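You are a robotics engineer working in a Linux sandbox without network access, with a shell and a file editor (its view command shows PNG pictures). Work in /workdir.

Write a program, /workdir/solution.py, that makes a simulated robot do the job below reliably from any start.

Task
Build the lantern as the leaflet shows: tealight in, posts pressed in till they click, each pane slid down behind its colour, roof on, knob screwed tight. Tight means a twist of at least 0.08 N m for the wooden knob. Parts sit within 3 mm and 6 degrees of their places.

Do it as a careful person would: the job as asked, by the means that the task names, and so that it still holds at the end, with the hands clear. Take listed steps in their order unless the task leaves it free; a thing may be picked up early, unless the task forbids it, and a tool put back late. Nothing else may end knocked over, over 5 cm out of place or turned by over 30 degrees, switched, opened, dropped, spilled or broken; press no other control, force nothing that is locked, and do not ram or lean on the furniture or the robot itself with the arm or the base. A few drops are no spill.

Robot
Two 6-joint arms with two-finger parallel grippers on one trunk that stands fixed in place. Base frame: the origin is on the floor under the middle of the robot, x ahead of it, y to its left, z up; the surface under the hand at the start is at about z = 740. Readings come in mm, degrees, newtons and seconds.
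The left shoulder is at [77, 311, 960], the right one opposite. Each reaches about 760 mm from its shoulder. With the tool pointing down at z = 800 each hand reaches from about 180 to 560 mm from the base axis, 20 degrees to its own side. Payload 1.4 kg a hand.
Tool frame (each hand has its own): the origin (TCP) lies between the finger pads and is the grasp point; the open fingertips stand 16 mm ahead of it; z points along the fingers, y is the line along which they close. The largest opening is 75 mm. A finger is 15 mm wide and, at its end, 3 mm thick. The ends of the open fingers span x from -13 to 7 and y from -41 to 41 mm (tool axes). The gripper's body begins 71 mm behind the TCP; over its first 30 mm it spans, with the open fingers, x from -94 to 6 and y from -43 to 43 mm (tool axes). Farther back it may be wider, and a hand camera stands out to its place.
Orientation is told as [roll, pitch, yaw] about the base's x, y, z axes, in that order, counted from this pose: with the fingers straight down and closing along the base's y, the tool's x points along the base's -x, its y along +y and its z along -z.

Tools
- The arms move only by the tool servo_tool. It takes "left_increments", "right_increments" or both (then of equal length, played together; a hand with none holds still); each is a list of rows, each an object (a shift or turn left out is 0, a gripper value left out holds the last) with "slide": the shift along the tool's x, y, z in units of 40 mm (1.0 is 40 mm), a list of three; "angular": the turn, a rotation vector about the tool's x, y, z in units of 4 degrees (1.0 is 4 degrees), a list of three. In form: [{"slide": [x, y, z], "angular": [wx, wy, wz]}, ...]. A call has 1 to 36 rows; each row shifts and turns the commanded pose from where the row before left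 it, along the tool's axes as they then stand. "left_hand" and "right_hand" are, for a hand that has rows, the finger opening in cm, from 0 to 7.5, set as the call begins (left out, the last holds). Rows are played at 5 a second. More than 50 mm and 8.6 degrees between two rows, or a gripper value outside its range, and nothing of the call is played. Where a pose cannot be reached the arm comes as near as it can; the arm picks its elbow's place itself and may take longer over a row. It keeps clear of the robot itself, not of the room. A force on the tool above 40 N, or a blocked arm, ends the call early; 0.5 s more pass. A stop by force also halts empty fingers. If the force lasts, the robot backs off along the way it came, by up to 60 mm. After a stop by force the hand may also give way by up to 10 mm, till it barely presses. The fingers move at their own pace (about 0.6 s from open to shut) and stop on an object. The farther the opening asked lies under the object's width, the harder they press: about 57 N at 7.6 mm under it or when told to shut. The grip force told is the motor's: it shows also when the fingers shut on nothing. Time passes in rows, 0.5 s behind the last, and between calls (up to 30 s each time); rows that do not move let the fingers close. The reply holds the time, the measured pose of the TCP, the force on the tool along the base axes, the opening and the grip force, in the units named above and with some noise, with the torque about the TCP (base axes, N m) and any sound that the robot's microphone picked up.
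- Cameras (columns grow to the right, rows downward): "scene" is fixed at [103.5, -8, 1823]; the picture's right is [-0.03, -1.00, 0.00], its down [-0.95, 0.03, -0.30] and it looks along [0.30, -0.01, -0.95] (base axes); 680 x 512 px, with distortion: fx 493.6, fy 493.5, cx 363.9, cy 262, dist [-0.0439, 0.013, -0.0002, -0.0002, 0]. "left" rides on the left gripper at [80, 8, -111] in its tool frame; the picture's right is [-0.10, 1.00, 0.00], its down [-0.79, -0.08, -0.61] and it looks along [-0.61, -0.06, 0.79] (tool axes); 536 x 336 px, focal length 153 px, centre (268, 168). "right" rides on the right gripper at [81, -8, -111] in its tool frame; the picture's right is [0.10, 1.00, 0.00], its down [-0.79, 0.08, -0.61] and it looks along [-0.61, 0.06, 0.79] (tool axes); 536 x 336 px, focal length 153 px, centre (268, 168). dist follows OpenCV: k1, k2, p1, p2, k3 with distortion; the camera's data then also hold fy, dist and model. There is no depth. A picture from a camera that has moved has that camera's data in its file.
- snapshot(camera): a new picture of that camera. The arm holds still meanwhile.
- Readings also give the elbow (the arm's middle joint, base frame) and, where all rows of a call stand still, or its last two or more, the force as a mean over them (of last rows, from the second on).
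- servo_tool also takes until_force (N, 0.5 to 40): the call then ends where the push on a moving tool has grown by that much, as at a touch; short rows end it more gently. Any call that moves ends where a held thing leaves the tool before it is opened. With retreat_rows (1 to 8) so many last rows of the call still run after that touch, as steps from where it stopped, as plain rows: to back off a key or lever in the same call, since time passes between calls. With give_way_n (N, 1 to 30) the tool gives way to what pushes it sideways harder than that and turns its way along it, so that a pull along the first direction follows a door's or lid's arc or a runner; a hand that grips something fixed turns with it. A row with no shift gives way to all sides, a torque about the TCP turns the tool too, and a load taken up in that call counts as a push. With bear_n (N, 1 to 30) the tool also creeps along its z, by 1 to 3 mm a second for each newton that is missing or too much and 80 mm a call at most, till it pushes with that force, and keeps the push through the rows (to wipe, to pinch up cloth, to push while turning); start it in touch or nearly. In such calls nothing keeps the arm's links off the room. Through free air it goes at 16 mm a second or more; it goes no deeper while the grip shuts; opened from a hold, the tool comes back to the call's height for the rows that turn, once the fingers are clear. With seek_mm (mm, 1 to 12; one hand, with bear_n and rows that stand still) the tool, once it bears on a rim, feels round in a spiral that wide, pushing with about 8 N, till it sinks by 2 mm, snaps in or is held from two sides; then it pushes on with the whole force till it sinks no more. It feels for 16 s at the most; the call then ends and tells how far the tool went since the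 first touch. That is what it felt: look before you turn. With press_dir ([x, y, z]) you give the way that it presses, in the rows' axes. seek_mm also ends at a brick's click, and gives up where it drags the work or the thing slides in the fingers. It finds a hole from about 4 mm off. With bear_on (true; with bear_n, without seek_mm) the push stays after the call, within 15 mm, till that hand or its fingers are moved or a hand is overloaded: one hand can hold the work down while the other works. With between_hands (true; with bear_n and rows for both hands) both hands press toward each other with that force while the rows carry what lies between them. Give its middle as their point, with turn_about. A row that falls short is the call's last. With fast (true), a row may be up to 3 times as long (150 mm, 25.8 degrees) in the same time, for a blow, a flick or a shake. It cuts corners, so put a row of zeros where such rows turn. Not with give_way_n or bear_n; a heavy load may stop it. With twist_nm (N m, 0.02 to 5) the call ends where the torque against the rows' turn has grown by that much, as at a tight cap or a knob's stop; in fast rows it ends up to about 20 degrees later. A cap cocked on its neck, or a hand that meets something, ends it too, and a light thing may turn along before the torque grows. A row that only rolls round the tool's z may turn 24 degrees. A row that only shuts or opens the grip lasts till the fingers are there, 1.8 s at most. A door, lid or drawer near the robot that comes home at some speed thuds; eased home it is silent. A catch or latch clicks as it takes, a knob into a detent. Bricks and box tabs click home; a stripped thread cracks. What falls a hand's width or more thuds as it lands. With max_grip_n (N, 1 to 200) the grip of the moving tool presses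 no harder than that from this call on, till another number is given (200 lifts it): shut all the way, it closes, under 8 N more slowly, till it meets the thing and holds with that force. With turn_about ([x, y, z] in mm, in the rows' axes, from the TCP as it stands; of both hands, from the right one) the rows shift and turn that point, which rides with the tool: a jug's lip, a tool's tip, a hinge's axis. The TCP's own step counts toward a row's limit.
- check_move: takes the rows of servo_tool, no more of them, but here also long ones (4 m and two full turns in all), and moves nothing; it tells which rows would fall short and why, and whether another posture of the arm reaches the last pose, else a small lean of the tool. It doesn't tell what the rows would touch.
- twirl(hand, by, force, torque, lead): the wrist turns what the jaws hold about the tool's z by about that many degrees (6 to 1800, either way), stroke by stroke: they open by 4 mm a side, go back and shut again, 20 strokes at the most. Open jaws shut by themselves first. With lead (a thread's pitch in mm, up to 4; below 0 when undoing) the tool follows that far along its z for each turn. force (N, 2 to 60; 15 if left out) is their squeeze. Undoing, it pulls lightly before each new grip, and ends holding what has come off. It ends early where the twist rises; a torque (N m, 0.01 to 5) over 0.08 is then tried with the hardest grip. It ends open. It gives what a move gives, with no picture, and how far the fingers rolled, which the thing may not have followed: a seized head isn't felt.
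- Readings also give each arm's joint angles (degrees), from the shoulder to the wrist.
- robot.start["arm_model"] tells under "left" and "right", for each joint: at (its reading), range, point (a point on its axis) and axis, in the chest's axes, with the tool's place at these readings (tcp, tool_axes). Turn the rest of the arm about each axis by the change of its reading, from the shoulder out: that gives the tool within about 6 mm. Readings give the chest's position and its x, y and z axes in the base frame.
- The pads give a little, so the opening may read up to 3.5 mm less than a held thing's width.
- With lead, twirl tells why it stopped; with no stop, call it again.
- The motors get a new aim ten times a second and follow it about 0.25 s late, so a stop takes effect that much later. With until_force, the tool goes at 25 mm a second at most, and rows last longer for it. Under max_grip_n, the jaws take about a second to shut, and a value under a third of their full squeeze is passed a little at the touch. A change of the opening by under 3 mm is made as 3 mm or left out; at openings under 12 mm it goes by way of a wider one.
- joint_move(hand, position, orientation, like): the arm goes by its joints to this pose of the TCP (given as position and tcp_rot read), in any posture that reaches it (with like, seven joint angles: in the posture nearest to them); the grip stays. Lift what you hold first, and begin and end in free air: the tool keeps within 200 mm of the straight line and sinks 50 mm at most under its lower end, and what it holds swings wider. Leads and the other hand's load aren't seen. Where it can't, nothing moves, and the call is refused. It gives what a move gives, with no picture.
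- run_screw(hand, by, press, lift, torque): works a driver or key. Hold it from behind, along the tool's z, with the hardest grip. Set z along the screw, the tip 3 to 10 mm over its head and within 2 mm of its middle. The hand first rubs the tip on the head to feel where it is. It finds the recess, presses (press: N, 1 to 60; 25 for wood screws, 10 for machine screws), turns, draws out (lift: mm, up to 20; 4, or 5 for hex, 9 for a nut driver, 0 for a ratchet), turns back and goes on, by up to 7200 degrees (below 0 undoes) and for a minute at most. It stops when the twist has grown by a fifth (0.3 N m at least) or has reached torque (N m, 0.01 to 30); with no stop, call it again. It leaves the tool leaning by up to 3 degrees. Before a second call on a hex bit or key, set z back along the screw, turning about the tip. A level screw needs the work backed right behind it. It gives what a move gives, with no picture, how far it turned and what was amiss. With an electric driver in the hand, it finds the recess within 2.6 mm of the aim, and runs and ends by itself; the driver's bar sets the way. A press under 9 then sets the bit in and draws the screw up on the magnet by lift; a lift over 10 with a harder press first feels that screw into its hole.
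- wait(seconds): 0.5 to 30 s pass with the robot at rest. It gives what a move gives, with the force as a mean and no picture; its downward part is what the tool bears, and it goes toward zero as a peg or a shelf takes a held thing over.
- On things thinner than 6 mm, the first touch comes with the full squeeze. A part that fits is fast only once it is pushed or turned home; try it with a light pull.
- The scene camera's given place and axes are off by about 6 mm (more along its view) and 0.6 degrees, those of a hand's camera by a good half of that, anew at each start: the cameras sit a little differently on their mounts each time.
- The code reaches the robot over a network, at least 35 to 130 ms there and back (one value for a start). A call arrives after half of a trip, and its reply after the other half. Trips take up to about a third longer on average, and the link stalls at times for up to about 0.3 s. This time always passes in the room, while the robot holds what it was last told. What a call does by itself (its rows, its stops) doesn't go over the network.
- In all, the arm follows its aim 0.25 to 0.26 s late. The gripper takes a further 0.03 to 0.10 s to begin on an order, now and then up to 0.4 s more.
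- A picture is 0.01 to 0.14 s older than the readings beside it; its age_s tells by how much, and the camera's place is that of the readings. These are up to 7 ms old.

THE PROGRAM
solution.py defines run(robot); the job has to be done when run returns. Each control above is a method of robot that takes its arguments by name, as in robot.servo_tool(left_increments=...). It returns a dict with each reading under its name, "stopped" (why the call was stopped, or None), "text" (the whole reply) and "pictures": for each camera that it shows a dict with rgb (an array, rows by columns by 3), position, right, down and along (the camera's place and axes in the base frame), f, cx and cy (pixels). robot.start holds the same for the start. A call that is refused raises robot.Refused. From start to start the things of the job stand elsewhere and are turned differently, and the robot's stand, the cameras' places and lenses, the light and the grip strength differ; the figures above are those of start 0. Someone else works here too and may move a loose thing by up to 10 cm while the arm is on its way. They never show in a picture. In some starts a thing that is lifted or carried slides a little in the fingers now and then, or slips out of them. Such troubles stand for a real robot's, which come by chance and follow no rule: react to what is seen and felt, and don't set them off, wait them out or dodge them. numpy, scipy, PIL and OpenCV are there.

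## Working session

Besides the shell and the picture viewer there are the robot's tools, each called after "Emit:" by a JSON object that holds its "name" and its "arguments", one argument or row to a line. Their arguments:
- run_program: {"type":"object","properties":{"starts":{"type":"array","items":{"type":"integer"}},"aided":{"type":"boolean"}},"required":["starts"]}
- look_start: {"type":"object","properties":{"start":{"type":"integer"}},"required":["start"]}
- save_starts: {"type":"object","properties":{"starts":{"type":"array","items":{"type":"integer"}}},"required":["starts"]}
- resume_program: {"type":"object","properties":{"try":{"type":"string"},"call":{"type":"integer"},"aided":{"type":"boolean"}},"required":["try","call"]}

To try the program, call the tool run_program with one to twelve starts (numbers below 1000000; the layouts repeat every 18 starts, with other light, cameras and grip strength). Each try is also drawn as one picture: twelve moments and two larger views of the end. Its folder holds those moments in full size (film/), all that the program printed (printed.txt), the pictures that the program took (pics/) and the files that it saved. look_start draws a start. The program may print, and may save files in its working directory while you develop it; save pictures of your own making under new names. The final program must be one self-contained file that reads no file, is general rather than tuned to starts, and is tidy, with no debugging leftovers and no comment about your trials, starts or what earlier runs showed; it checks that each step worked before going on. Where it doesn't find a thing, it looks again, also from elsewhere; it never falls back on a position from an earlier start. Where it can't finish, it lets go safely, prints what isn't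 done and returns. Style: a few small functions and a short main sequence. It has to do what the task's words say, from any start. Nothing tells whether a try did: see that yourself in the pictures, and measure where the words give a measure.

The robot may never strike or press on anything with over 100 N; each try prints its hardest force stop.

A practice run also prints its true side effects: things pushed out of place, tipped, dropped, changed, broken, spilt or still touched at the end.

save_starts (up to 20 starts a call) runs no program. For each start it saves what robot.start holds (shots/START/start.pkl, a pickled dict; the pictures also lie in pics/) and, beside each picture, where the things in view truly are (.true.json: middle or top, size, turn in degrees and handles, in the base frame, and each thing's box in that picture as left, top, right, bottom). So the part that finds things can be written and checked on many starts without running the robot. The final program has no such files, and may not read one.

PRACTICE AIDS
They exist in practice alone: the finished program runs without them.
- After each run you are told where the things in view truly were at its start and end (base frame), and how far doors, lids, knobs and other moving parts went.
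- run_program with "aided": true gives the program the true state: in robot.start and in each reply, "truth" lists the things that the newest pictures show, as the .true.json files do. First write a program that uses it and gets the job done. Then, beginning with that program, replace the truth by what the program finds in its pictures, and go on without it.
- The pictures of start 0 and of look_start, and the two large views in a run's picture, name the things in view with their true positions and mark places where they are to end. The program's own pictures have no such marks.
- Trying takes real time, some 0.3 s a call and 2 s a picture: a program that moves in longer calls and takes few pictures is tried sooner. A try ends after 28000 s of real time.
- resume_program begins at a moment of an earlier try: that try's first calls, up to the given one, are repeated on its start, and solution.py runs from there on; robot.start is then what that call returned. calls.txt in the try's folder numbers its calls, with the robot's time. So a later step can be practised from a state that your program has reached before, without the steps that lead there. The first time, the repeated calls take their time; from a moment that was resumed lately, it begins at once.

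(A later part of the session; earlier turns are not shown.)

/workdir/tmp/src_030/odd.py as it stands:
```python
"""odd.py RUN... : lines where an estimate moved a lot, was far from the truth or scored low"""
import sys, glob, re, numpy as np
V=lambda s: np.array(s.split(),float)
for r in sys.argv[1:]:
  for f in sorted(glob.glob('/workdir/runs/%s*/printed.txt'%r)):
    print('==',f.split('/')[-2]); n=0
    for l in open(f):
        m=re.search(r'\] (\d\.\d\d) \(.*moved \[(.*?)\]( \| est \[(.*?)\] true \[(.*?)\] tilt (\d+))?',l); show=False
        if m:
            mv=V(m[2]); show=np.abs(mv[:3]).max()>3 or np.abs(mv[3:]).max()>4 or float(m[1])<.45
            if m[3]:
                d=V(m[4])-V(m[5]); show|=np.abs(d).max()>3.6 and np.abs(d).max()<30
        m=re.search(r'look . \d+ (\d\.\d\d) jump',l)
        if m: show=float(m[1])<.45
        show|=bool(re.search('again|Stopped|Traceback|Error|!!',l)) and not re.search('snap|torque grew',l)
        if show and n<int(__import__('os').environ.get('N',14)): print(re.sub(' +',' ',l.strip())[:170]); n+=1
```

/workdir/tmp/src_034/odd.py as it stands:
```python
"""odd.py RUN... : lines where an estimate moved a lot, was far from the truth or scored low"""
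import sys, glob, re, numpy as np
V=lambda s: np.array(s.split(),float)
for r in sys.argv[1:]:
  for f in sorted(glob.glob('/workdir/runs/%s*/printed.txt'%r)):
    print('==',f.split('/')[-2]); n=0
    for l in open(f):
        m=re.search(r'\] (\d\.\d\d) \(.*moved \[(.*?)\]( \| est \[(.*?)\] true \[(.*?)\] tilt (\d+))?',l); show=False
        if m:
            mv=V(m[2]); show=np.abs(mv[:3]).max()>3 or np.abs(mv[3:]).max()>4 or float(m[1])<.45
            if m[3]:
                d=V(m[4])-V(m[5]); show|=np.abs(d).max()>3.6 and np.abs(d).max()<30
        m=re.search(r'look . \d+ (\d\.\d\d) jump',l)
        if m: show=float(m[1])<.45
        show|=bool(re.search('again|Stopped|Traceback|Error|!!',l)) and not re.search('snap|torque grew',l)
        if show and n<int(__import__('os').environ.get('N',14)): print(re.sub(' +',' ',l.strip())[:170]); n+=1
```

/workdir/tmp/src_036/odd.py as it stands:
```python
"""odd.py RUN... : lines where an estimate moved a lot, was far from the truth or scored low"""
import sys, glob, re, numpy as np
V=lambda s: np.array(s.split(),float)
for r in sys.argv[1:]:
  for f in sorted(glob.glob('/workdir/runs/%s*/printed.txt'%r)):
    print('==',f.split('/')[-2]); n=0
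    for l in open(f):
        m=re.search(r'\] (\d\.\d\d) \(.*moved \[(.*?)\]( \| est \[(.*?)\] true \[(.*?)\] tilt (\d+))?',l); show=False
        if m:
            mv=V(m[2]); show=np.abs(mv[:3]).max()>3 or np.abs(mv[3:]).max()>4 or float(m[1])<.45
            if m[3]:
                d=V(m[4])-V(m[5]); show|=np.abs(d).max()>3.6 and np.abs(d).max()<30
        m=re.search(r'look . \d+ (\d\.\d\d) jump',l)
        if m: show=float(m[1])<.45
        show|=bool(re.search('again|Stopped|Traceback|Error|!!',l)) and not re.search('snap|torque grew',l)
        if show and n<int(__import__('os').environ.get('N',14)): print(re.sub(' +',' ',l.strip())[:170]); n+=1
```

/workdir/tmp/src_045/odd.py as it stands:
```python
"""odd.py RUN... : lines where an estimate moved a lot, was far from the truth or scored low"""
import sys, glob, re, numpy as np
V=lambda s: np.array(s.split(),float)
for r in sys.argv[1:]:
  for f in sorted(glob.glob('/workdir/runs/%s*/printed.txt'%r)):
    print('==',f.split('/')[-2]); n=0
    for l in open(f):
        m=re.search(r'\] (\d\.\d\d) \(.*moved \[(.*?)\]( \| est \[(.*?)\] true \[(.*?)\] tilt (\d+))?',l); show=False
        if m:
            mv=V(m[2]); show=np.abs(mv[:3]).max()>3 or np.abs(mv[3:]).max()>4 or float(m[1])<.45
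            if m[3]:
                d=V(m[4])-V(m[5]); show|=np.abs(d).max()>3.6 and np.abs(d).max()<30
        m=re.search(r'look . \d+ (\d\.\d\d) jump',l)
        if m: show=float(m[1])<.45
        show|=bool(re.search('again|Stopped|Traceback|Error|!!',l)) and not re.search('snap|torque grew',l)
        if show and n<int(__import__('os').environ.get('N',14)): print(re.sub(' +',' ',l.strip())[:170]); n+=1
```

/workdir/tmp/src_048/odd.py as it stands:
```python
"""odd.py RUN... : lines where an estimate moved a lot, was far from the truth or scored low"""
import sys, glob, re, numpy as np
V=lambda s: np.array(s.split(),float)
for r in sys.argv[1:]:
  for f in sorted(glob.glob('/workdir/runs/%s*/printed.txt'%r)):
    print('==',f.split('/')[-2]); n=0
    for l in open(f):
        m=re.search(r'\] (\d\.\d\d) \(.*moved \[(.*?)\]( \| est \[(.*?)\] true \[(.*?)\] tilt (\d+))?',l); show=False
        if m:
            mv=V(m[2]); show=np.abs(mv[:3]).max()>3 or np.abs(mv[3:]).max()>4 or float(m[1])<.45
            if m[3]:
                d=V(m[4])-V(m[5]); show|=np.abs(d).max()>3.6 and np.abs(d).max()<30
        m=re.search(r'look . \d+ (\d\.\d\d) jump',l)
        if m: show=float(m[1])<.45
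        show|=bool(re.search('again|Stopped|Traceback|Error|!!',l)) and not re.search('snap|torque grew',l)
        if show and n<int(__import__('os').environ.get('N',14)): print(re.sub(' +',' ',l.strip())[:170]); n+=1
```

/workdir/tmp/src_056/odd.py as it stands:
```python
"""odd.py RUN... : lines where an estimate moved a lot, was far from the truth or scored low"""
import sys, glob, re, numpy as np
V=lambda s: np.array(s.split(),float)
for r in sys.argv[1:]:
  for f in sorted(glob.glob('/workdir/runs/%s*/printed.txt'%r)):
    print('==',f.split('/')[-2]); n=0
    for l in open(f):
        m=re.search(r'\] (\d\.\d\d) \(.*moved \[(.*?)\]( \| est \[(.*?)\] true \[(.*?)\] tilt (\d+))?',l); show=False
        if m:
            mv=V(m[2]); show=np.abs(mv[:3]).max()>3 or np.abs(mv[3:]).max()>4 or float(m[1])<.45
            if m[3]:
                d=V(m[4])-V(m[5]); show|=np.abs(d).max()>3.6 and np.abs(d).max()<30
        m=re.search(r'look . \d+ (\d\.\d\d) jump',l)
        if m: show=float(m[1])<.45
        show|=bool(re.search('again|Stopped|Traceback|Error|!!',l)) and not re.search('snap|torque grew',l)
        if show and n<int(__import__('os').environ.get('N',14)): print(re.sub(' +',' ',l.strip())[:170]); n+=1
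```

Emit:
{"name": "run_program", "arguments": {
  "starts": [129,130,131,132,133,134,135,136,137,138,139,140],
  "aided": true
}}

```text
start 129: the program ran to its end; ended at 973 s after 623 calls; force stops 0; side effects: none; picture: runs/058_start129/film.png
truly, at the start (base frame, mm): beeswax tealight middle [511.0, -470.0, 747.0], turned -77.0 degrees; red glass pane middle [442.0, -265.0, 798.0], turned -90.0 degrees; blue glass pane middle [542.0, -150.0, 798.0], turned -90.0 degrees; yellow glass pane middle [442.0, -155.0, 798.0], turned -90.0 degrees; green glass pane middle [542.0, -260.0, 798.0], turned -90.0 degrees; lantern roof middle [449.0, 230.0, 777.0], turned -82.0 degrees; grooved lantern post middle [553.0, 325.0, 807.0], turned -90.0 degrees; grooved lantern post middle [553.0, 265.0, 807.0], turned -90.0 degrees; grooved lantern post middle [553.0, 205.0, 807.0], turned -90.0 degrees; grooved lantern post middle [553.0, 145.0, 807.0], turned -90.0 degrees; wooden knob middle [461.0, 455.0, 753.0], turned -53.0 degrees; purple moon cloth middle [418.0, 605.0, 763.0], its own corners [[350.0, 643.0, 740.0], [337.0, 532.0, 741.0], [557.0, 514.0, 740.0], [476.0, 714.0, 740.0]], 38% lying open
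truly, at the end (base frame, mm): red glass pane middle [442.0, 9.0, 818.0], turned -90.0 degrees; blue glass pane middle [486.0, -35.0, 818.0], turned 180.0 degrees; lantern roof middle [486.0, 10.0, 891.0], turned -89.0 degrees; grooved lantern post middle [443.0, 54.0, 814.0], turned -90.0 degrees; grooved lantern post middle [442.0, -34.0, 814.0], turned -90.0 degrees; grooved lantern post middle [530.0, -35.0, 814.0], turned -90.0 degrees; wooden knob middle [486.0, 10.0, 927.0], turned 105.0 degrees; slate lantern base middle [486.0, 9.0, 759.0], turned -90.0 degrees; lantern board middle [486.0, 10.0, 752.0], turned -90.0 degrees; lantern leaflet middle [717.0, 10.0, 873.0], turned -91.0 degrees
k l 148 0.93 jump [ 0.9 -0.1 -0.4  0.   0.   0.1] base [ 0.5  0.4 -0.4]
[619 964s]     look l 149 0.97 jump [ 0.2  0.  -0.   0.   0.   0. ] base [ 0.6  0.4 -0.3]
[620 964s]     look r 150 0.86 jump [ 0.   0.1  0.  -0.   0.   0. ] base [ 0.9  0.2 -0.2]
[620 964s]      at_home knob [149, 150] 0.80 () moved [ 0.5  0.8  0.3 -0.   0.   0. ] | est [  1.3   1.  158.1] true [  1.   0. 158.] tilt 0
The lantern is built.
[620 964s]     swing lack 0.66 2 [ -6.5  33.2 195. ]
[621 966s]     swing l [  1.4  28.2 236. ] yaw 19 lean 38 lag [ 0.5  0.6 -1.3]
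[622 970s]     swing l [-71.6 191.7 199.9] yaw -64 lean 56 lag [-1.7  1.7 -0.1]
[623 973s]     fingers l 0 -> 0.0 23.3
[623 973s] END cpu 68 wall 1780

start 130: the program ran to its end; ended at 896 s after 612 calls; force stops 0; side effects: none; picture: runs/058_start130/film.png
truly, at the start (base frame, mm): beeswax tealight middle [525.0, -355.0, 756.0], turned -90.0 degrees; red glass pane middle [442.0, -265.0, 798.0], turned -90.0 degrees; blue glass pane middle [542.0, -150.0, 798.0], turned -90.0 degrees; yellow glass pane middle [442.0, -155.0, 798.0], turned -90.0 degrees; green glass pane middle [542.0, -260.0, 798.0], turned -90.0 degrees; lantern roof middle [449.0, 230.0, 777.0], turned -82.0 degrees; grooved lantern post middle [553.0, 325.0, 807.0], turned -90.0 degrees; grooved lantern post middle [553.0, 265.0, 807.0], turned -90.0 degrees; grooved lantern post middle [553.0, 205.0, 807.0], turned -90.0 degrees; grooved lantern post middle [553.0, 145.0, 807.0], turned -90.0 degrees; wooden knob middle [493.0, 441.0, 753.0], turned 166.0 degrees; purple moon cloth middle [418.0, 605.0, 763.0], its own corners [[350.0, 643.0, 740.0], [337.0, 532.0, 741.0], [557.0, 514.0, 740.0], [476.0, 714.0, 740.0]], 38% lying open
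truly, at the end (base frame, mm): red glass pane middle [443.0, 10.0, 818.0], turned -90.0 degrees; blue glass pane middle [486.0, -34.0, 818.0], turned 180.0 degrees; lantern roof middle [487.0, 9.0, 891.0], turned -179.0 degrees; grooved lantern post middle [443.0, 53.0, 814.0], turned -90.0 degrees; grooved lantern post middle [442.0, -34.0, 814.0], turned -89.0 degrees; grooved lantern post middle [530.0, -35.0, 814.0], turned -90.0 degrees; wooden knob middle [487.0, 9.0, 927.0], turned -165.0 degrees; slate lantern base middle [486.0, 9.0, 759.0], turned -90.0 degrees; lantern board middle [486.0, 10.0, 752.0], turned -90.0 degrees; lantern leaflet middle [717.0, 48.0, 873.0], turned -89.0 degrees
ok l 144 0.93 jump [ 0.4 -0.4 -0.5  0.1  0.1  0.1] base [ 0.4  0.3 -0.3]
[608 888s]     look l 145 0.94 jump [ 1.1 -0.1 -0.4  0.1  0.1  0.1] base [ 0.4  0.3 -0.3]
[609 888s]     look r 146 0.79 jump [-0.   0.1  0.1 -0.   0.   0. ] base [ 0.7 -1.1 -0.7]
[609 888s]      at_home knob [145, 146] 0.76 () moved [ 0.7  1.7  0.4 -0.1 -0.  -0. ] | est [  1.4   0.7 158.2] true [  2.  -1. 158.] tilt 0
The lantern is built.
[609 888s]     swing lack 0.65 2 [ -4.1  32.  197.4]
[610 890s]     swing l [ -2.6  33.  235.4] yaw 5 lean 39 lag [ 1.5  1.  -1.9]
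[611 893s]     swing l [-71.9 190.3 200.4] yaw -64 lean 55 lag [-1.9  0.5  0.5]
[612 896s]     fingers l 0 -> 0.0 35.3
[612 896s] END cpu 50 wall 1656

start 131: the program ran to its end; ended at 865 s after 598 calls; force stops 0; side effects: none; picture: runs/058_start131/film.png
truly, at the start (base frame, mm): beeswax tealight middle [472.0, -396.0, 755.0], turned -168.0 degrees; red glass pane middle [392.0, -265.0, 798.0], turned -90.0 degrees; blue glass pane middle [492.0, -150.0, 798.0], turned -90.0 degrees; yellow glass pane middle [392.0, -155.0, 798.0], turned -90.0 degrees; green glass pane middle [492.0, -260.0, 798.0], turned -90.0 degrees; lantern roof middle [399.0, 230.0, 777.0], turned -82.0 degrees; grooved lantern post middle [503.0, 325.0, 807.0], turned -90.0 degrees; grooved lantern post middle [503.0, 265.0, 807.0], turned -90.0 degrees; grooved lantern post middle [503.0, 205.0, 807.0], turned -90.0 degrees; grooved lantern post middle [503.0, 145.0, 807.0], turned -90.0 degrees; wooden knob middle [443.0, 341.0, 762.0], turned 157.0 degrees; slate lantern base middle [435.0, 10.0, 759.0], turned -90.0 degrees; purple moon cloth middle [368.0, 605.0, 763.0], its own corners [[300.0, 643.0, 740.0], [287.0, 532.0, 741.0], [507.0, 514.0, 740.0], [426.0, 714.0, 740.0]], 38% lying open; lantern board middle [435.0, 10.0, 752.0], turned -90.0 degrees; lantern leaflet middle [669.0, 30.0, 873.0], turned -90.0 degrees
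truly, at the end (base frame, mm): red glass pane middle [393.0, 10.0, 818.0], turned -90.0 degrees; blue glass pane middle [436.0, -35.0, 818.0], turned -180.0 degrees; lantern roof middle [436.0, 9.0, 891.0], turned 1.0 degrees; grooved lantern post middle [392.0, 53.0, 814.0], turned -91.0 degrees; grooved lantern post middle [392.0, -35.0, 814.0], turned -90.0 degrees; grooved lantern post middle [480.0, -35.0, 814.0], turned -90.0 degrees; wooden knob middle [436.0, 9.0, 927.0], turned -170.0 degrees; slate lantern base middle [436.0, 9.0, 759.0], turned -90.0 degrees; lantern board middle [436.0, 10.0, 752.0], turned -90.0 degrees; lantern leaflet middle [669.0, 30.0, 873.0], turned -90.0 degrees
    look l 140 0.87 jump [ 0.3 -0.1 -0.1  0.   0.   0. ] base [ 1.  -1.1 -0.6]
[594 857s]     look l 141 0.95 jump [ 0.6  0.3  0.  -0.  -0.   0. ] base [ 1.  -1.1 -0.6]
[595 857s]     look r 142 0.79 jump [ 0.  0.  0. -0.  0.  0.] base [ 0.7 -0.9 -0.4]
[595 857s]      at_home knob [141, 142] 0.75 () moved [ 0.3  1.4  0.4 -0.1  0.   0. ] | est [  1.    0.5 158.1] true [  1.  -1. 158.] tilt 0
The lantern is built.
[595 857s]     swing lack 0.63 2 [ -4.8  31.9 198.7]
[596 858s]     swing l [ -4.5  33.1 236.7] yaw 6 lean 39 lag [ 0.3  1.2 -2. ]
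[597 862s]     swing l [-70.1 191.5 198.6] yaw -64 lean 55 lag [-0.1  1.5 -1.4]
[598 865s]     fingers l 0 -> 0.0 35.7
[598 865s] END cpu 50 wall 1524

start 132: the program ran to its end; ended at 900 s after 591 calls; force stops 0; side effects: none; picture: runs/058_start132/film.png
truly, at the start (base frame, mm): beeswax tealight middle [570.0, -458.0, 747.0], turned 67.0 degrees; red glass pane middle [442.0, -265.0, 798.0], turned -90.0 degrees; blue glass pane middle [542.0, -150.0, 798.0], turned -90.0 degrees; yellow glass pane middle [442.0, -155.0, 798.0], turned -90.0 degrees; green glass pane middle [542.0, -260.0, 798.0], turned -90.0 degrees; lantern roof middle [449.0, 230.0, 777.0], turned -82.0 degrees; grooved lantern post middle [553.0, 325.0, 807.0], turned -90.0 degrees; grooved lantern post middle [553.0, 265.0, 807.0], turned -90.0 degrees; grooved lantern post middle [553.0, 205.0, 807.0], turned -90.0 degrees; grooved lantern post middle [553.0, 145.0, 807.0], turned -90.0 degrees; wooden knob middle [487.0, 395.0, 762.0], turned 161.0 degrees; purple moon cloth middle [418.0, 605.0, 763.0], its own corners [[350.0, 643.0, 740.0], [337.0, 532.0, 741.0], [557.0, 514.0, 740.0], [476.0, 714.0, 740.0]], 38% lying open
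truly, at the end (base frame, mm): red glass pane middle [442.0, 9.0, 818.0], turned -90.0 degrees; blue glass pane middle [486.0, -34.0, 818.0], turned -180.0 degrees; green glass pane middle [487.0, 54.0, 818.0], turned 180.0 degrees; lantern roof middle [486.0, 9.0, 891.0], turned -179.0 degrees; grooved lantern post middle [442.0, 53.0, 814.0], turned -90.0 degrees; grooved lantern post middle [442.0, -35.0, 814.0], turned -90.0 degrees; grooved lantern post middle [530.0, 53.0, 814.0], turned -90.0 degrees; grooved lantern post middle [530.0, -35.0, 814.0], turned -90.0 degrees; wooden knob middle [486.0, 9.0, 927.0], turned -165.0 degrees; slate lantern base middle [486.0, 9.0, 759.0], turned -90.0 degrees; lantern board middle [486.0, 10.0, 752.0], turned -90.0 degrees; lantern leaflet middle [716.0, 85.0, 873.0], turned -91.0 degrees
ok l 140 0.86 jump [ 0.7 -0.4 -0.4  0.1  0.1  0.1] base [ 1.4 -0.7 -0.6]
[587 891s]     look l 141 0.96 jump [ 1.  -0.4 -0.8  0.1  0.1  0.1] base [ 1.4 -0.7 -0.6]
[588 891s]     look r 142 0.81 jump [-0.1  0.2  0.1 -0.  -0.   0. ] base [ 0.9 -1.5 -0.4]
[588 891s]      at_home knob [141, 142] 0.81 () moved [-0.2  2.2 -0.1  0.1  0.1 -0. ] | est [  0.7   0.8 157.7] true [  1.  -1. 158.] tilt 0
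The lantern is built.
[588 891s]     swing lack 0.65 2 [ -4.7  33.1 196.8]
[589 893s]     swing l [ -3.3  32.9 234.5] yaw 4 lean 38 lag [ 1.4 -0.3 -2.3]
[590 897s]     swing l [-70.3 190.5 200.2] yaw -65 lean 55 lag [-0.3  0.   0.1]
[591 900s]     fingers l 0 -> 0.0 37.7
[591 900s] END cpu 48 wall 1577

start 133: the program ran to its end; ended at 954 s after 613 calls; force stops 0; side effects: none; picture: runs/058_start133/film.png
truly, at the start (base frame, mm): beeswax tealight middle [525.0, -405.0, 756.0], turned -90.0 degrees; red glass pane middle [442.0, -315.0, 798.0], turned -90.0 degrees; blue glass pane middle [542.0, -200.0, 798.0], turned -90.0 degrees; yellow glass pane middle [442.0, -205.0, 798.0], turned -90.0 degrees; green glass pane middle [542.0, -310.0, 798.0], turned -90.0 degrees; lantern roof middle [433.0, 194.0, 777.0], turned 4.0 degrees; grooved lantern post middle [553.0, 275.0, 807.0], turned -90.0 degrees; grooved lantern post middle [553.0, 215.0, 807.0], turned -90.0 degrees; grooved lantern post middle [553.0, 155.0, 807.0], turned -90.0 degrees; grooved lantern post middle [553.0, 95.0, 807.0], turned -90.0 degrees; wooden knob middle [495.0, 392.0, 753.0], turned 23.0 degrees; purple moon cloth middle [418.0, 555.0, 763.0], its own corners [[350.0, 593.0, 740.0], [337.0, 482.0, 741.0], [557.0, 464.0, 740.0], [476.0, 664.0, 740.0]], 38% lying open
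truly, at the end (base frame, mm): red glass pane middle [443.0, -41.0, 818.0], turned -90.0 degrees; blue glass pane middle [487.0, -84.0, 818.0], turned 180.0 degrees; green glass pane middle [487.0, 3.0, 818.0], turned 0.0 degrees; lantern roof middle [487.0, -41.0, 891.0], turned 0.0 degrees; grooved lantern post middle [443.0, 3.0, 814.0], turned -90.0 degrees; grooved lantern post middle [442.0, -85.0, 814.0], turned -90.0 degrees; grooved lantern post middle [530.0, -85.0, 814.0], turned -91.0 degrees; wooden knob middle [487.0, -41.0, 927.0], turned 154.0 degrees; slate lantern base middle [486.0, -41.0, 759.0], turned -90.0 degrees; lantern board middle [486.0, -41.0, 752.0], turned -90.0 degrees; lantern leaflet middle [711.0, -51.0, 873.0], turned -92.0 degrees
ok l 143 0.94 jump [ 0.5 -0.1 -0.   0.   0.1  0. ] base [ 0.3 -1.2 -0.4]
[609 946s]     look l 144 0.95 jump [ 0.8  0.1 -0.  -0.   0.1  0.1] base [ 0.3 -1.2 -0.4]
[610 946s]     look r 145 0.79 jump [-0.   0.1  0.1 -0.  -0.   0. ] base [ 1.  -1.9 -0.7]
[610 946s]      at_home knob [144, 145] 0.75 () moved [ 0.1  1.8 -0.1  0.1 -0.  -0. ] | est [  1.1  -0.1 157.7] true [  2.  -1. 158.] tilt 0
The lantern is built.
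[610 946s]     swing lack 0.44 2 [ -1.7  28.8 202. ]
[611 948s]     swing l [ -0.5  29.1 241.6] yaw -9 lean 42 lag [ 1.2  0.3 -0.4]
[612 950s]     swing l [-71.2 190.3 198.4] yaw -64 lean 55 lag [-1.1  0.3 -1.6]
[613 954s]     fingers l 0 -> 0.0 7.7
[613 954s] END cpu 51 wall 1614

start 134: the program ran to its end; ended at 892 s after 612 calls; force stops 0; side effects: none; picture: runs/058_start134/film.png
truly, at the start (base frame, mm): beeswax tealight middle [525.0, -355.0, 756.0], turned -90.0 degrees; red glass pane middle [442.0, -265.0, 798.0], turned -90.0 degrees; blue glass pane middle [542.0, -150.0, 798.0], turned -90.0 degrees; yellow glass pane middle [442.0, -155.0, 798.0], turned -90.0 degrees; green glass pane middle [542.0, -260.0, 798.0], turned -90.0 degrees; lantern roof middle [449.0, 230.0, 777.0], turned -82.0 degrees; grooved lantern post middle [553.0, 325.0, 807.0], turned -90.0 degrees; grooved lantern post middle [553.0, 265.0, 807.0], turned -90.0 degrees; grooved lantern post middle [553.0, 205.0, 807.0], turned -90.0 degrees; grooved lantern post middle [553.0, 145.0, 807.0], turned -90.0 degrees; wooden knob middle [505.0, 380.0, 766.0], turned -90.0 degrees; purple moon cloth middle [418.0, 605.0, 763.0], its own corners [[350.0, 643.0, 740.0], [337.0, 532.0, 741.0], [557.0, 514.0, 740.0], [476.0, 714.0, 740.0]], 38% lying open
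truly, at the end (base frame, mm): red glass pane middle [442.0, 10.0, 818.0], turned -90.0 degrees; blue glass pane middle [486.0, -35.0, 818.0], turned 180.0 degrees; green glass pane middle [487.0, 54.0, 818.0], turned 180.0 degrees; lantern roof middle [486.0, 9.0, 891.0], turned -90.0 degrees; grooved lantern post middle [443.0, 54.0, 814.0], turned -91.0 degrees; grooved lantern post middle [442.0, -34.0, 814.0], turned -91.0 degrees; grooved lantern post middle [530.0, -35.0, 814.0], turned 179.0 degrees; wooden knob middle [486.0, 9.0, 927.0], turned -43.0 degrees; slate lantern base middle [486.0, 9.0, 759.0], turned -90.0 degrees; lantern board middle [486.0, 10.0, 752.0], turned -90.0 degrees; lantern leaflet middle [713.0, 17.0, 873.0], turned -91.0 degrees
    look l 143 0.89 jump [0.6 0.  0.1 0.  0.1 0.1] base [ 1.2 -1.2 -0.9]
[608 884s]     look l 144 0.96 jump [ 0.5  0.3  0.  -0.   0.   0. ] base [ 1.2 -1.2 -0.9]
[609 884s]     look r 145 0.81 jump [-0.   0.1  0.1 -0.   0.   0. ] base [ 0.9 -1.2 -0.7]
[609 884s]      at_home knob [144, 145] 0.74 () moved [ 0.5  1.4  0.2 -0.1  0.   0. ] | est [  1.4   0.2 158. ] true [  1.  -1. 158.] tilt 0
The lantern is built.
[609 884s]     swing lack 0.64 2 [ -4.5  34.1 196.7]
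[610 885s]     swing l [ -4.4  34.3 235.3] yaw 5 lean 39 lag [ 0.   0.1 -1.4]
[611 889s]     swing l [-72.7 189.8 198. ] yaw -64 lean 56 lag [-2.6 -0.  -1.9]
[612 892s]     fingers l 0 -> 0.0 45.2
[612 892s] END cpu 53 wall 1576

start 135: the program ran to its end; ended at 974 s after 647 calls; force stops 0; side effects: none; picture: runs/058_start135/film.png
truly, at the start (base frame, mm): beeswax tealight middle [490.0, -386.0, 756.0], turned 2.0 degrees; red glass pane middle [392.0, -315.0, 798.0], turned -90.0 degrees; blue glass pane middle [492.0, -200.0, 798.0], turned -90.0 degrees; yellow glass pane middle [392.0, -205.0, 798.0], turned -90.0 degrees; green glass pane middle [492.0, -310.0, 798.0], turned -90.0 degrees; lantern roof middle [395.0, 191.0, 777.0], turned -127.0 degrees; grooved lantern post middle [503.0, 275.0, 807.0], turned -90.0 degrees; grooved lantern post middle [503.0, 215.0, 807.0], turned -90.0 degrees; grooved lantern post middle [503.0, 155.0, 807.0], turned -90.0 degrees; grooved lantern post middle [503.0, 95.0, 807.0], turned -90.0 degrees; wooden knob middle [452.0, 302.0, 762.0], turned -19.0 degrees; purple moon cloth middle [368.0, 555.0, 763.0], its own corners [[300.0, 593.0, 740.0], [287.0, 482.0, 741.0], [507.0, 464.0, 740.0], [426.0, 664.0, 740.0]], 38% lying open
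truly, at the end (base frame, mm): red glass pane middle [393.0, -41.0, 818.0], turned -90.0 degrees; blue glass pane middle [436.0, -86.0, 818.0], turned -180.0 degrees; green glass pane middle [436.0, 2.0, 818.0], turned -180.0 degrees; lantern roof middle [436.0, -41.0, 891.0], turned 91.0 degrees; grooved lantern post middle [392.0, 3.0, 814.0], turned -91.0 degrees; grooved lantern post middle [392.0, -85.0, 814.0], turned -89.0 degrees; grooved lantern post middle [480.0, -85.0, 814.0], turned 180.0 degrees; wooden knob middle [436.0, -41.0, 927.0], turned 179.0 degrees; slate lantern base middle [436.0, -41.0, 759.0], turned -90.0 degrees; lantern board middle [436.0, -41.0, 752.0], turned -90.0 degrees; lantern leaflet middle [670.0, 4.0, 873.0], turned -91.0 degrees
 l 148 0.94 jump [ 0.5 -0.4 -0.1  0.1  0.1  0.1] base [ 0.1 -0.4  0. ]
[643 966s]     look l 149 0.95 jump [ 1.  -0.3 -0.1  0.   0.1  0.1] base [ 0.1 -0.4  0. ]
[644 966s]     look r 150 0.81 jump [-0.1  0.2  0.2 -0.  -0.   0. ] base [ 0.7 -1.1 -0.3]
[644 966s]      at_home knob [149, 150] 0.76 () moved [ 0.   1.2 -0.8 -0.1  0.   0. ] | est [  0.7   0.  157. ] true [  1.  -1. 158.] tilt 0
The lantern is built.
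[644 966s]     swing lack 0.48 2 [ -2.5  29.4 201.6]
[645 968s]     swing l [ -0.8  29.5 239.2] yaw -10 lean 41 lag [ 1.6  0.1 -2.4]
[646 971s]     swing l [-70.4 191.1 199.3] yaw -64 lean 55 lag [-0.4  1.2 -0.6]
[647 974s]     fingers l 0 -> 0.0 33.2
[647 974s] END cpu 75 wall 1699

start 136: the program ran to its end; ended at 928 s after 606 calls; force stops 0; side effects: none; picture: runs/058_start136/film.png
truly, at the start (base frame, mm): beeswax tealight middle [572.0, -417.0, 747.0], turned 124.0 degrees; red glass pane middle [442.0, -265.0, 798.0], turned -90.0 degrees; blue glass pane middle [542.0, -150.0, 798.0], turned -90.0 degrees; yellow glass pane middle [442.0, -155.0, 798.0], turned -90.0 degrees; green glass pane middle [542.0, -260.0, 798.0], turned -90.0 degrees; lantern roof middle [449.0, 230.0, 777.0], turned -82.0 degrees; grooved lantern post middle [553.0, 325.0, 807.0], turned -90.0 degrees; grooved lantern post middle [553.0, 265.0, 807.0], turned -90.0 degrees; grooved lantern post middle [553.0, 205.0, 807.0], turned -90.0 degrees; grooved lantern post middle [553.0, 145.0, 807.0], turned -90.0 degrees; wooden knob middle [503.0, 444.0, 753.0], turned 98.0 degrees; purple moon cloth middle [418.0, 605.0, 763.0], its own corners [[350.0, 643.0, 740.0], [337.0, 532.0, 741.0], [557.0, 514.0, 740.0], [476.0, 714.0, 740.0]], 38% lying open
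truly, at the end (base frame, mm): red glass pane middle [442.0, 8.0, 818.0], turned -90.0 degrees; blue glass pane middle [487.0, -35.0, 818.0], turned -180.0 degrees; lantern roof middle [486.0, 9.0, 891.0], turned -179.0 degrees; grooved lantern post middle [442.0, 52.0, 814.0], turned -90.0 degrees; grooved lantern post middle [443.0, -36.0, 814.0], turned -90.0 degrees; grooved lantern post middle [531.0, -35.0, 814.0], turned -91.0 degrees; wooden knob middle [486.0, 9.0, 927.0], turned 90.0 degrees; slate lantern base middle [486.0, 9.0, 759.0], turned -90.0 degrees; lantern board middle [486.0, 9.0, 752.0], turned -90.0 degrees; lantern leaflet middle [724.0, 13.0, 873.0], turned -88.0 degrees
ok l 140 0.89 jump [ 0.6 -0.4 -0.5  0.1  0.1  0.1] base [ 0.4 -1.4 -0. ]
[602 919s]     look l 141 0.97 jump [ 1.3  0.2 -0.4 -0.   0.1  0.1] base [ 0.4 -1.4 -0. ]
[603 919s]     look r 142 0.79 jump [-0.   0.1  0.1 -0.   0.   0. ] base [ 0.7 -2.  -0.1]
[603 919s]      at_home knob [141, 142] 0.79 () moved [-0.5  1.7  0.3 -0.1  0.   0. ] | est [  0.2  -0.3 158.1] true [  1.  -1. 158.] tilt 0
The lantern is built.
[603 919s]     swing lack 0.70 2 [ -5.8  29.5 196.5]
[604 921s]     swing l [ -7.   29.1 233.6] yaw 6 lean 39 lag [-1.3 -0.4 -2.8]
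[605 925s]     swing l [-69.7 190.2 199.1] yaw -64 lean 56 lag [ 0.3  0.2 -0.9]
[606 928s]     fingers l 0 -> 0.0 16.0
[606 928s] END cpu 48 wall 1595

start 137: the program ran to its end; ended at 868 s after 587 calls; force stops 0; side effects: none; picture: runs/058_start137/film.png
truly, at the start (base frame, mm): beeswax tealight middle [567.0, -467.0, 747.0], turned -112.0 degrees; red glass pane middle [442.0, -265.0, 798.0], turned -90.0 degrees; blue glass pane middle [542.0, -150.0, 798.0], turned -90.0 degrees; yellow glass pane middle [442.0, -155.0, 798.0], turned -90.0 degrees; green glass pane middle [542.0, -260.0, 798.0], turned -90.0 degrees; lantern roof middle [449.0, 230.0, 777.0], turned -82.0 degrees; grooved lantern post middle [553.0, 325.0, 807.0], turned -90.0 degrees; grooved lantern post middle [553.0, 265.0, 807.0], turned -90.0 degrees; grooved lantern post middle [553.0, 205.0, 807.0], turned -90.0 degrees; grooved lantern post middle [553.0, 145.0, 807.0], turned -90.0 degrees; wooden knob middle [496.0, 343.0, 762.0], turned 116.0 degrees; purple moon cloth middle [418.0, 605.0, 763.0], its own corners [[350.0, 643.0, 740.0], [337.0, 532.0, 741.0], [557.0, 514.0, 740.0], [476.0, 714.0, 740.0]], 38% lying open
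truly, at the end (base frame, mm): red glass pane middle [443.0, 9.0, 818.0], turned -90.0 degrees; blue glass pane middle [486.0, -35.0, 818.0], turned 180.0 degrees; lantern roof middle [487.0, 9.0, 891.0], turned -89.0 degrees; grooved lantern post middle [443.0, 53.0, 814.0], turned -90.0 degrees; grooved lantern post middle [442.0, -35.0, 814.0], turned -90.0 degrees; grooved lantern post middle [530.0, -35.0, 814.0], turned -90.0 degrees; wooden knob middle [487.0, 9.0, 927.0], turned -160.0 degrees; slate lantern base middle [487.0, 9.0, 759.0], turned -90.0 degrees; lantern board middle [486.0, 10.0, 752.0], turned -90.0 degrees; lantern leaflet middle [727.0, 56.0, 873.0], turned -91.0 degrees
ok l 140 0.90 jump [ 0.3 -0.2 -0.2  0.   0.   0. ] base [ 1.3 -0.6 -0.6]
[583 860s]     look l 141 0.93 jump [ 1.2  0.2 -0.3  0.   0.1  0.1] base [ 1.3 -0.6 -0.6]
[584 860s]     look r 142 0.86 jump [-0.   0.1  0.  -0.   0.   0. ] base [ 1.1  0.4 -0.1]
[584 860s]      at_home knob [141, 142] 0.73 () moved [ 0.4  0.2  0.  -0.1 -0.   0. ] | est [  1.5   0.6 157.8] true [  2.  -1. 158.] tilt 0
The lantern is built.
[584 860s]     swing lack 0.62 2 [ -1.9  31.3 200.3]
[585 862s]     swing l [  0.3  32.  238.5] yaw 5 lean 38 lag [ 2.3  0.8 -1.8]
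[586 866s]     swing l [-71.7 190.2 198.3] yaw -64 lean 56 lag [-1.6  0.3 -1.6]
[587 868s]     fingers l 0 -> 0.0 36.1
[587 868s] END cpu 47 wall 1582

start 138: the program ran to its end; ended at 946 s after 627 calls; force stops 0; side effects: none; picture: runs/058_start138/film.png
truly, at the start (base frame, mm): beeswax tealight middle [413.0, -453.0, 747.0], turned -86.0 degrees; red glass pane middle [442.0, -265.0, 798.0], turned -90.0 degrees; blue glass pane middle [542.0, -150.0, 798.0], turned -90.0 degrees; yellow glass pane middle [442.0, -155.0, 798.0], turned -90.0 degrees; green glass pane middle [542.0, -260.0, 798.0], turned -90.0 degrees; lantern roof middle [449.0, 230.0, 777.0], turned -82.0 degrees; grooved lantern post middle [553.0, 325.0, 807.0], turned -90.0 degrees; grooved lantern post middle [553.0, 265.0, 807.0], turned -90.0 degrees; grooved lantern post middle [553.0, 205.0, 807.0], turned -90.0 degrees; grooved lantern post middle [553.0, 145.0, 807.0], turned -90.0 degrees; wooden knob middle [493.0, 391.0, 762.0], turned 45.0 degrees; purple moon cloth middle [418.0, 605.0, 763.0], its own corners [[350.0, 643.0, 740.0], [337.0, 532.0, 741.0], [557.0, 514.0, 740.0], [476.0, 714.0, 740.0]], 38% lying open
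truly, at the end (base frame, mm): red glass pane middle [443.0, 9.0, 818.0], turned -90.0 degrees; blue glass pane middle [487.0, -36.0, 818.0], turned 180.0 degrees; green glass pane middle [487.0, 53.0, 818.0], turned 180.0 degrees; lantern roof middle [487.0, 9.0, 891.0], turned -179.0 degrees; grooved lantern post middle [443.0, 53.0, 814.0], turned -91.0 degrees; grooved lantern post middle [443.0, -35.0, 814.0], turned -91.0 degrees; grooved lantern post middle [531.0, 53.0, 814.0], turned -90.0 degrees; grooved lantern post middle [531.0, -35.0, 814.0], turned -90.0 degrees; wooden knob middle [487.0, 9.0, 927.0], turned -159.0 degrees; slate lantern base middle [487.0, 9.0, 759.0], turned -90.0 degrees; lantern board middle [486.0, 9.0, 752.0], turned -90.0 degrees; lantern leaflet middle [719.0, 85.0, 873.0], turned -91.0 degrees
ok l 148 0.92 jump [ 0.3 -0.3 -0.4  0.   0.   0.1] base [ 1.5 -0.5 -0.6]
[623 938s]     look l 149 0.97 jump [ 1.1  0.2 -0.3  0.   0.1  0.1] base [ 1.5 -0.5 -0.6]
[624 938s]     look r 150 0.78 jump [-0.   0.1  0.1 -0.  -0.   0. ] base [ 1.3 -0.4 -0.4]
[624 938s]      at_home knob [149, 150] 0.70 () moved [ 0.   0.3  0.  -0.1  0.   0. ] | est [  1.3  -0.1 157.8] true [  2.  -1. 158.] tilt 0
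The lantern is built.
[624 938s]     swing lack 0.66 2 [ -5.3  33.5 196.5]
[625 940s]     swing l [ -4.9  34.6 234.1] yaw 5 lean 38 lag [ 0.4  1.  -2.5]
[626 943s]     swing l [-70.7 190.6 200.1] yaw -64 lean 55 lag [-0.6  0.5 -0. ]
[627 946s]     fingers l 0 -> 0.0 39.1
[627 946s] END cpu 65 wall 1769

start 139: the program ran to its end; ended at 856 s after 578 calls; force stops 0; side effects: none; picture: runs/058_start139/film.png
truly, at the start (base frame, mm): beeswax tealight middle [525.0, -355.0, 756.0], turned -90.0 degrees; red glass pane middle [442.0, -265.0, 798.0], turned -90.0 degrees; blue glass pane middle [542.0, -150.0, 798.0], turned -90.0 degrees; yellow glass pane middle [442.0, -155.0, 798.0], turned -90.0 degrees; green glass pane middle [542.0, -260.0, 798.0], turned -90.0 degrees; lantern roof middle [449.0, 230.0, 777.0], turned -82.0 degrees; grooved lantern post middle [553.0, 325.0, 807.0], turned -90.0 degrees; grooved lantern post middle [553.0, 265.0, 807.0], turned -90.0 degrees; grooved lantern post middle [553.0, 205.0, 807.0], turned -90.0 degrees; grooved lantern post middle [553.0, 145.0, 807.0], turned -90.0 degrees; wooden knob middle [505.0, 380.0, 766.0], turned -90.0 degrees; purple moon cloth middle [418.0, 605.0, 763.0], its own corners [[350.0, 643.0, 740.0], [337.0, 532.0, 741.0], [557.0, 514.0, 740.0], [476.0, 714.0, 740.0]], 38% lying open
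truly, at the end (base frame, mm): red glass pane middle [443.0, 10.0, 818.0], turned -90.0 degrees; blue glass pane middle [487.0, -35.0, 818.0], turned 180.0 degrees; green glass pane middle [487.0, 53.0, 818.0], turned 180.0 degrees; lantern roof middle [487.0, 9.0, 891.0], turned -89.0 degrees; grooved lantern post middle [443.0, 53.0, 814.0], turned -90.0 degrees; grooved lantern post middle [443.0, -35.0, 814.0], turned -90.0 degrees; grooved lantern post middle [531.0, 53.0, 814.0], turned -90.0 degrees; grooved lantern post middle [531.0, -35.0, 814.0], turned -90.0 degrees; wooden knob middle [487.0, 9.0, 927.0], turned -72.0 degrees; slate lantern base middle [487.0, 9.0, 759.0], turned -90.0 degrees; lantern board middle [486.0, 9.0, 752.0], turned -90.0 degrees; lantern leaflet middle [721.0, 62.0, 873.0], turned -91.0 degrees
    look l 140 0.94 jump [ 0.1  0.  -0.1  0.   0.   0. ] base [ 1.5 -1.7 -0.6]
[574 848s]     look l 141 0.95 jump [ 0.4  0.5  0.2 -0.1  0.   0. ] base [ 1.5 -1.7 -0.6]
[575 848s]     look r 142 0.79 jump [ 0.1  0.1  0.1 -0.   0.   0. ] base [ 1.2 -1.4 -0.3]
[575 848s]      at_home knob [141, 142] 0.78 () moved [0.7 1.1 0.2 0.  0.  0. ] | est [  1.8  -0.3 158. ] true [  2.  -1. 158.] tilt 0
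The lantern is built.
[575 848s]     swing lack 0.68 2 [ -2.6  29.7 199. ]
[576 850s]     swing l [ -2.8  29.7 237.6] yaw 4 lean 39 lag [-0.1 -0.  -1.4]
[577 853s]     swing l [-71.3 189.9 199.6] yaw -64 lean 55 lag [-1.5 -0.  -0.3]
[578 856s]     fingers l 0 -> 0.0 32.2
[578 856s] END cpu 46 wall 1560

start 140: the program ran to its end; ended at 913 s after 612 calls; force stops 0; side effects: none; picture: runs/058_start140/film.png
truly, at the start (base frame, mm): beeswax tealight middle [542.0, -376.0, 756.0], turned 125.0 degrees; red glass pane middle [442.0, -265.0, 798.0], turned -90.0 degrees; blue glass pane middle [542.0, -150.0, 798.0], turned -90.0 degrees; yellow glass pane middle [442.0, -155.0, 798.0], turned -90.0 degrees; green glass pane middle [542.0, -260.0, 798.0], turned -90.0 degrees; lantern roof middle [449.0, 230.0, 777.0], turned -82.0 degrees; grooved lantern post middle [553.0, 325.0, 807.0], turned -90.0 degrees; grooved lantern post middle [553.0, 265.0, 807.0], turned -90.0 degrees; grooved lantern post middle [553.0, 205.0, 807.0], turned -90.0 degrees; grooved lantern post middle [553.0, 145.0, 807.0], turned -90.0 degrees; wooden knob middle [498.0, 350.0, 762.0], turned -66.0 degrees; purple moon cloth middle [418.0, 605.0, 763.0], its own corners [[350.0, 643.0, 740.0], [337.0, 532.0, 741.0], [557.0, 514.0, 740.0], [476.0, 714.0, 740.0]], 38% lying open
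truly, at the end (base frame, mm): red glass pane middle [442.0, 10.0, 818.0], turned -90.0 degrees; blue glass pane middle [486.0, -33.0, 818.0], turned -180.0 degrees; lantern roof middle [486.0, 10.0, 891.0], turned -89.0 degrees; grooved lantern post middle [442.0, 54.0, 814.0], turned -89.0 degrees; grooved lantern post middle [442.0, -34.0, 814.0], turned -89.0 degrees; grooved lantern post middle [530.0, -34.0, 814.0], turned -89.0 degrees; wooden knob middle [486.0, 10.0, 927.0], turned -150.0 degrees; slate lantern base middle [486.0, 10.0, 759.0], turned -90.0 degrees; lantern board middle [486.0, 10.0, 752.0], turned -90.0 degrees; lantern leaflet middle [712.0, 8.0, 873.0], turned -91.0 degrees
02s]     look l 140 0.91 jump [ 0.1  0.1 -0.1  0.   0.   0. ] base [0.2 0.5 0.2]
[608 904s]     look l 141 0.96 jump [ 0.4 -0.1 -0.1  0.   0.  -0. ] base [0.3 0.5 0.3]
[609 904s]     look r 142 0.78 jump [-0.   0.1 -0.  -0.   0.   0. ] base [0.5 0.2 0.2]
[609 904s]      at_home knob [141, 142] 0.77 () moved [ 0.5  1.1  0.1 -0.1 -0.  -0. ] | est [  1.1   1.3 157.9] true [  1.   0. 158.] tilt 0
The lantern is built.
[609 904s]     swing lack 0.56 2 [ -4.5  36.7 197.6]
[610 906s]     swing l [ 11.3  26.  243.1] yaw 19 lean 37 lag [1.4 0.3 1.1]
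[611 910s]     swing l [-70.9 191.6 199.7] yaw -64 lean 55 lag [-0.9  1.6 -0.3]
[612 913s]     fingers l 0 -> 0.0 40.0
[612 913s] END cpu 47 wall 1583
```

```bash
cd /workdir; cp -r src tmp/src_058; grep "trying again" runs/058*/printed.txt; N=8 python src/odd.py 058 | grep -v "0.00 jump" | cut -c1-170
```

```text
runs/058_start133/printed.txt:the roof is not where it was; trying again
runs/058_start134/printed.txt:the roof is not where it was; trying again
== 058_start129
== 058_start130
[77 91s] watch post [26, 27] 0.79 (0.65 0.79) moved [ 1.3 -0.3 -3.5 0.4 -0.2 -0.4] | est [ 39.4 -47.6 80.1] true [ 39. -48. 80.] tilt 0
[167 177s] watch post [49] 0.89 (0.71 0.89) moved [-4.8 -0.2 2.6 -0. -2. 0. ] | est [ 69.1 258.1 91.3] true [ 66. 256. 92.] tilt 0
[171 181s] watch post [50, 51] 0.74 (0.51 0.74) moved [ 2.2 -0.1 -4.6 0.1 -0.9 -0. ] | est [-55.5 -41.3 80.5] true [-55. -42. 81.] tilt 2
[298 321s] watch green pane [80, 81] 0.67 (0.16 0.67) moved [ 2.2 0. 2.6 0.1 -6.5 0. ] | est [ 0. 40.9 164.8] true [ 0. 40. 165.] tilt 6
[424 472s] look l 112 0.15 jump [0. 0. 0. 0. 0. 0.] base [ 0.1 -0.2 -0.2]
== 058_start131
[30 38s] confirm tealight [12] 0.85 (0.85 0.90) moved [-4.4 -1.2 5.3 -0.8 -0.2 -0.4] | est [ 37.6 -407.5 -16.4] true [ 37. -406. -14.] tilt 24
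[355 384s] watch yellow pane [96, 97] 0.69 (0.40 0.69) moved [ 3.4 0.1 4.1 -0.2 -2.4 0.1] | est [ 45.5 1.5 163.2] true [ 46. 0. 163.] tilt 2
== 058_start132
[99 114s] confirm post [33] 0.84 (0.84 0.84) moved [-0.4 -0.1 -2. 0. 0.2 0. ] | est [ 66.7 195.7 34.1] true [ 68. 195. 38.] tilt 0
[350 386s] look r 96 0.11 jump [0. 0. 0. 0. 0. 0.] base [ 0. -0.2 -0.1]
[351 386s] watch yellow pane [96, 97] 0.49 (0.23 0.49) moved [21.2 0.5 1.8 0.4 2.1 0.1] | est [ 45.5 -16.9 152.9] true [ 37. -8. 157.] tilt 1
[354 388s] watch yellow pane [98, 99] 0.62 (0.17 0.62) moved [-14.5 -0.4 -6.1 -0.3 -3. -0.5] | est [ 40. 2.4 163.5] true [ 38. 5. 164.] tilt 1
[400 451s] look l 108 0.40 jump [-0.1 -0.3 -0. 0. 0. -0. ] base [ 0.3 -0.4 -0.2]
== 058_start133
[389 465s] confirm roof [104] 0.27 (0.12 0.27) moved [ 5. -1. 0.7 -0.4 0.8 0.5] | est [-41.6 204.1 11.7] true [-38. 182. 8.] tilt 0
the roof is not where it was; trying again
== 058_start134
[319 350s] watch blue pane [86, 87] 0.65 (0.34 0.65) moved [ 1. 0.1 6. 0. -3.4 0.1] | est [ 0.8 -43.1 161.2] true [ 1. -44. 161.] tilt 2
[389 432s] confirm roof [104] 0.21 (0.06 0.21) moved [ 3.8 2.1 0.3 -0.5 0.7 0.1] | est [-28.7 193.6 11. ] true [-22. 153. 8.] tilt 0
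the roof is not where it was; trying again
== 058_start135
== 058_start136
[408 473s] look l 108 0.36 jump [ 0.2 -0.4 0.1 0.1 0. -0. ] base [-0.8 -0.4 0.5]
== 058_start137
[235 257s] watch red pane [66, 67] 0.68 (0.36 0.68) moved [ 4.5 -0.1 3.7 -0.2 -2.2 0. ] | est [-48.4 -1.9 163.9] true [-48. -3. 163.] tilt 2
[273 299s] watch blue pane [76, 77] 0.59 (0.30 0.59) moved [ 8.5 0. 12. -0.1 -7.3 0.1] | est [ 0.8 -44.1 152.6] true [ 1. -45. 152.] tilt 7
[388 432s] confirm roof [105] 0.76 (0.66 0.76) moved [-3.2 0.8 -0.3 0.4 2.7 1.3] | est [-45. 192. 9.6] true [-42. 191. 8.] tilt 0
[390 434s] confirm roof [106] 0.70 (0.70 0.73) moved [-0.8 -0.2 -0. 0.2 -0.3 0.4] | est [-45.8 191.7 9.6] true [-42. 191. 8.] tilt 0
== 058_start138
[119 128s] watch post [38, 39] 0.43 (0.43 0.49) moved [ 0.1 -0.1 -0.2 -0. 0. 0. ] | est [41.7 44.6 61.3] true [41. 44. 61.] tilt 0
[400 434s] confirm roof [106] 0.65 (0.54 0.65) moved [-3.4 -0.2 -0.3 -0.5 2.2 0.2] | est [-41.3 220.5 9.4] true [-36. 220. 8.] tilt 0
[406 439s] watch roof [107] 0.58 (0.58 0.60) moved [-1.2 0.2 0.5 -0.1 -0.2 0.2] | est [-45.6 221.8 41.8] true [-41. 221. 40.] tilt 1
== 058_start139
[73 87s] watch post [26, 27] 0.69 (0.59 0.69) moved [ 1.3 -0. -3.3 -0.1 0. 0.1] | est [ 40. -44.1 80.5] true [ 40. -44. 81.] tilt 1
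[108 122s] watch post [35] 0.81 (0.70 0.81) moved [-3.8 -0.2 2.6 0. -0.7 -0. ] | est [ 69.9 196.3 89.7] true [ 67. 195. 91.] tilt 1
== 058_start140
[395 446s] confirm roof [106] 0.74 (0.74 0.75) moved [-0.8 0.9 -0.1 0.1 0.1 0.5] | est [-40.1 221.4 9.5] true [-36. 220. 8.] tilt 0
[401 453s] watch roof [107] 0.68 (0.68 0.69) moved [-0.5 -0.2 -0.2 -0.1 -0.2 0.3] | est [-43.8 221.3 42. ] true [-40. 221. 40.] tilt 1
```

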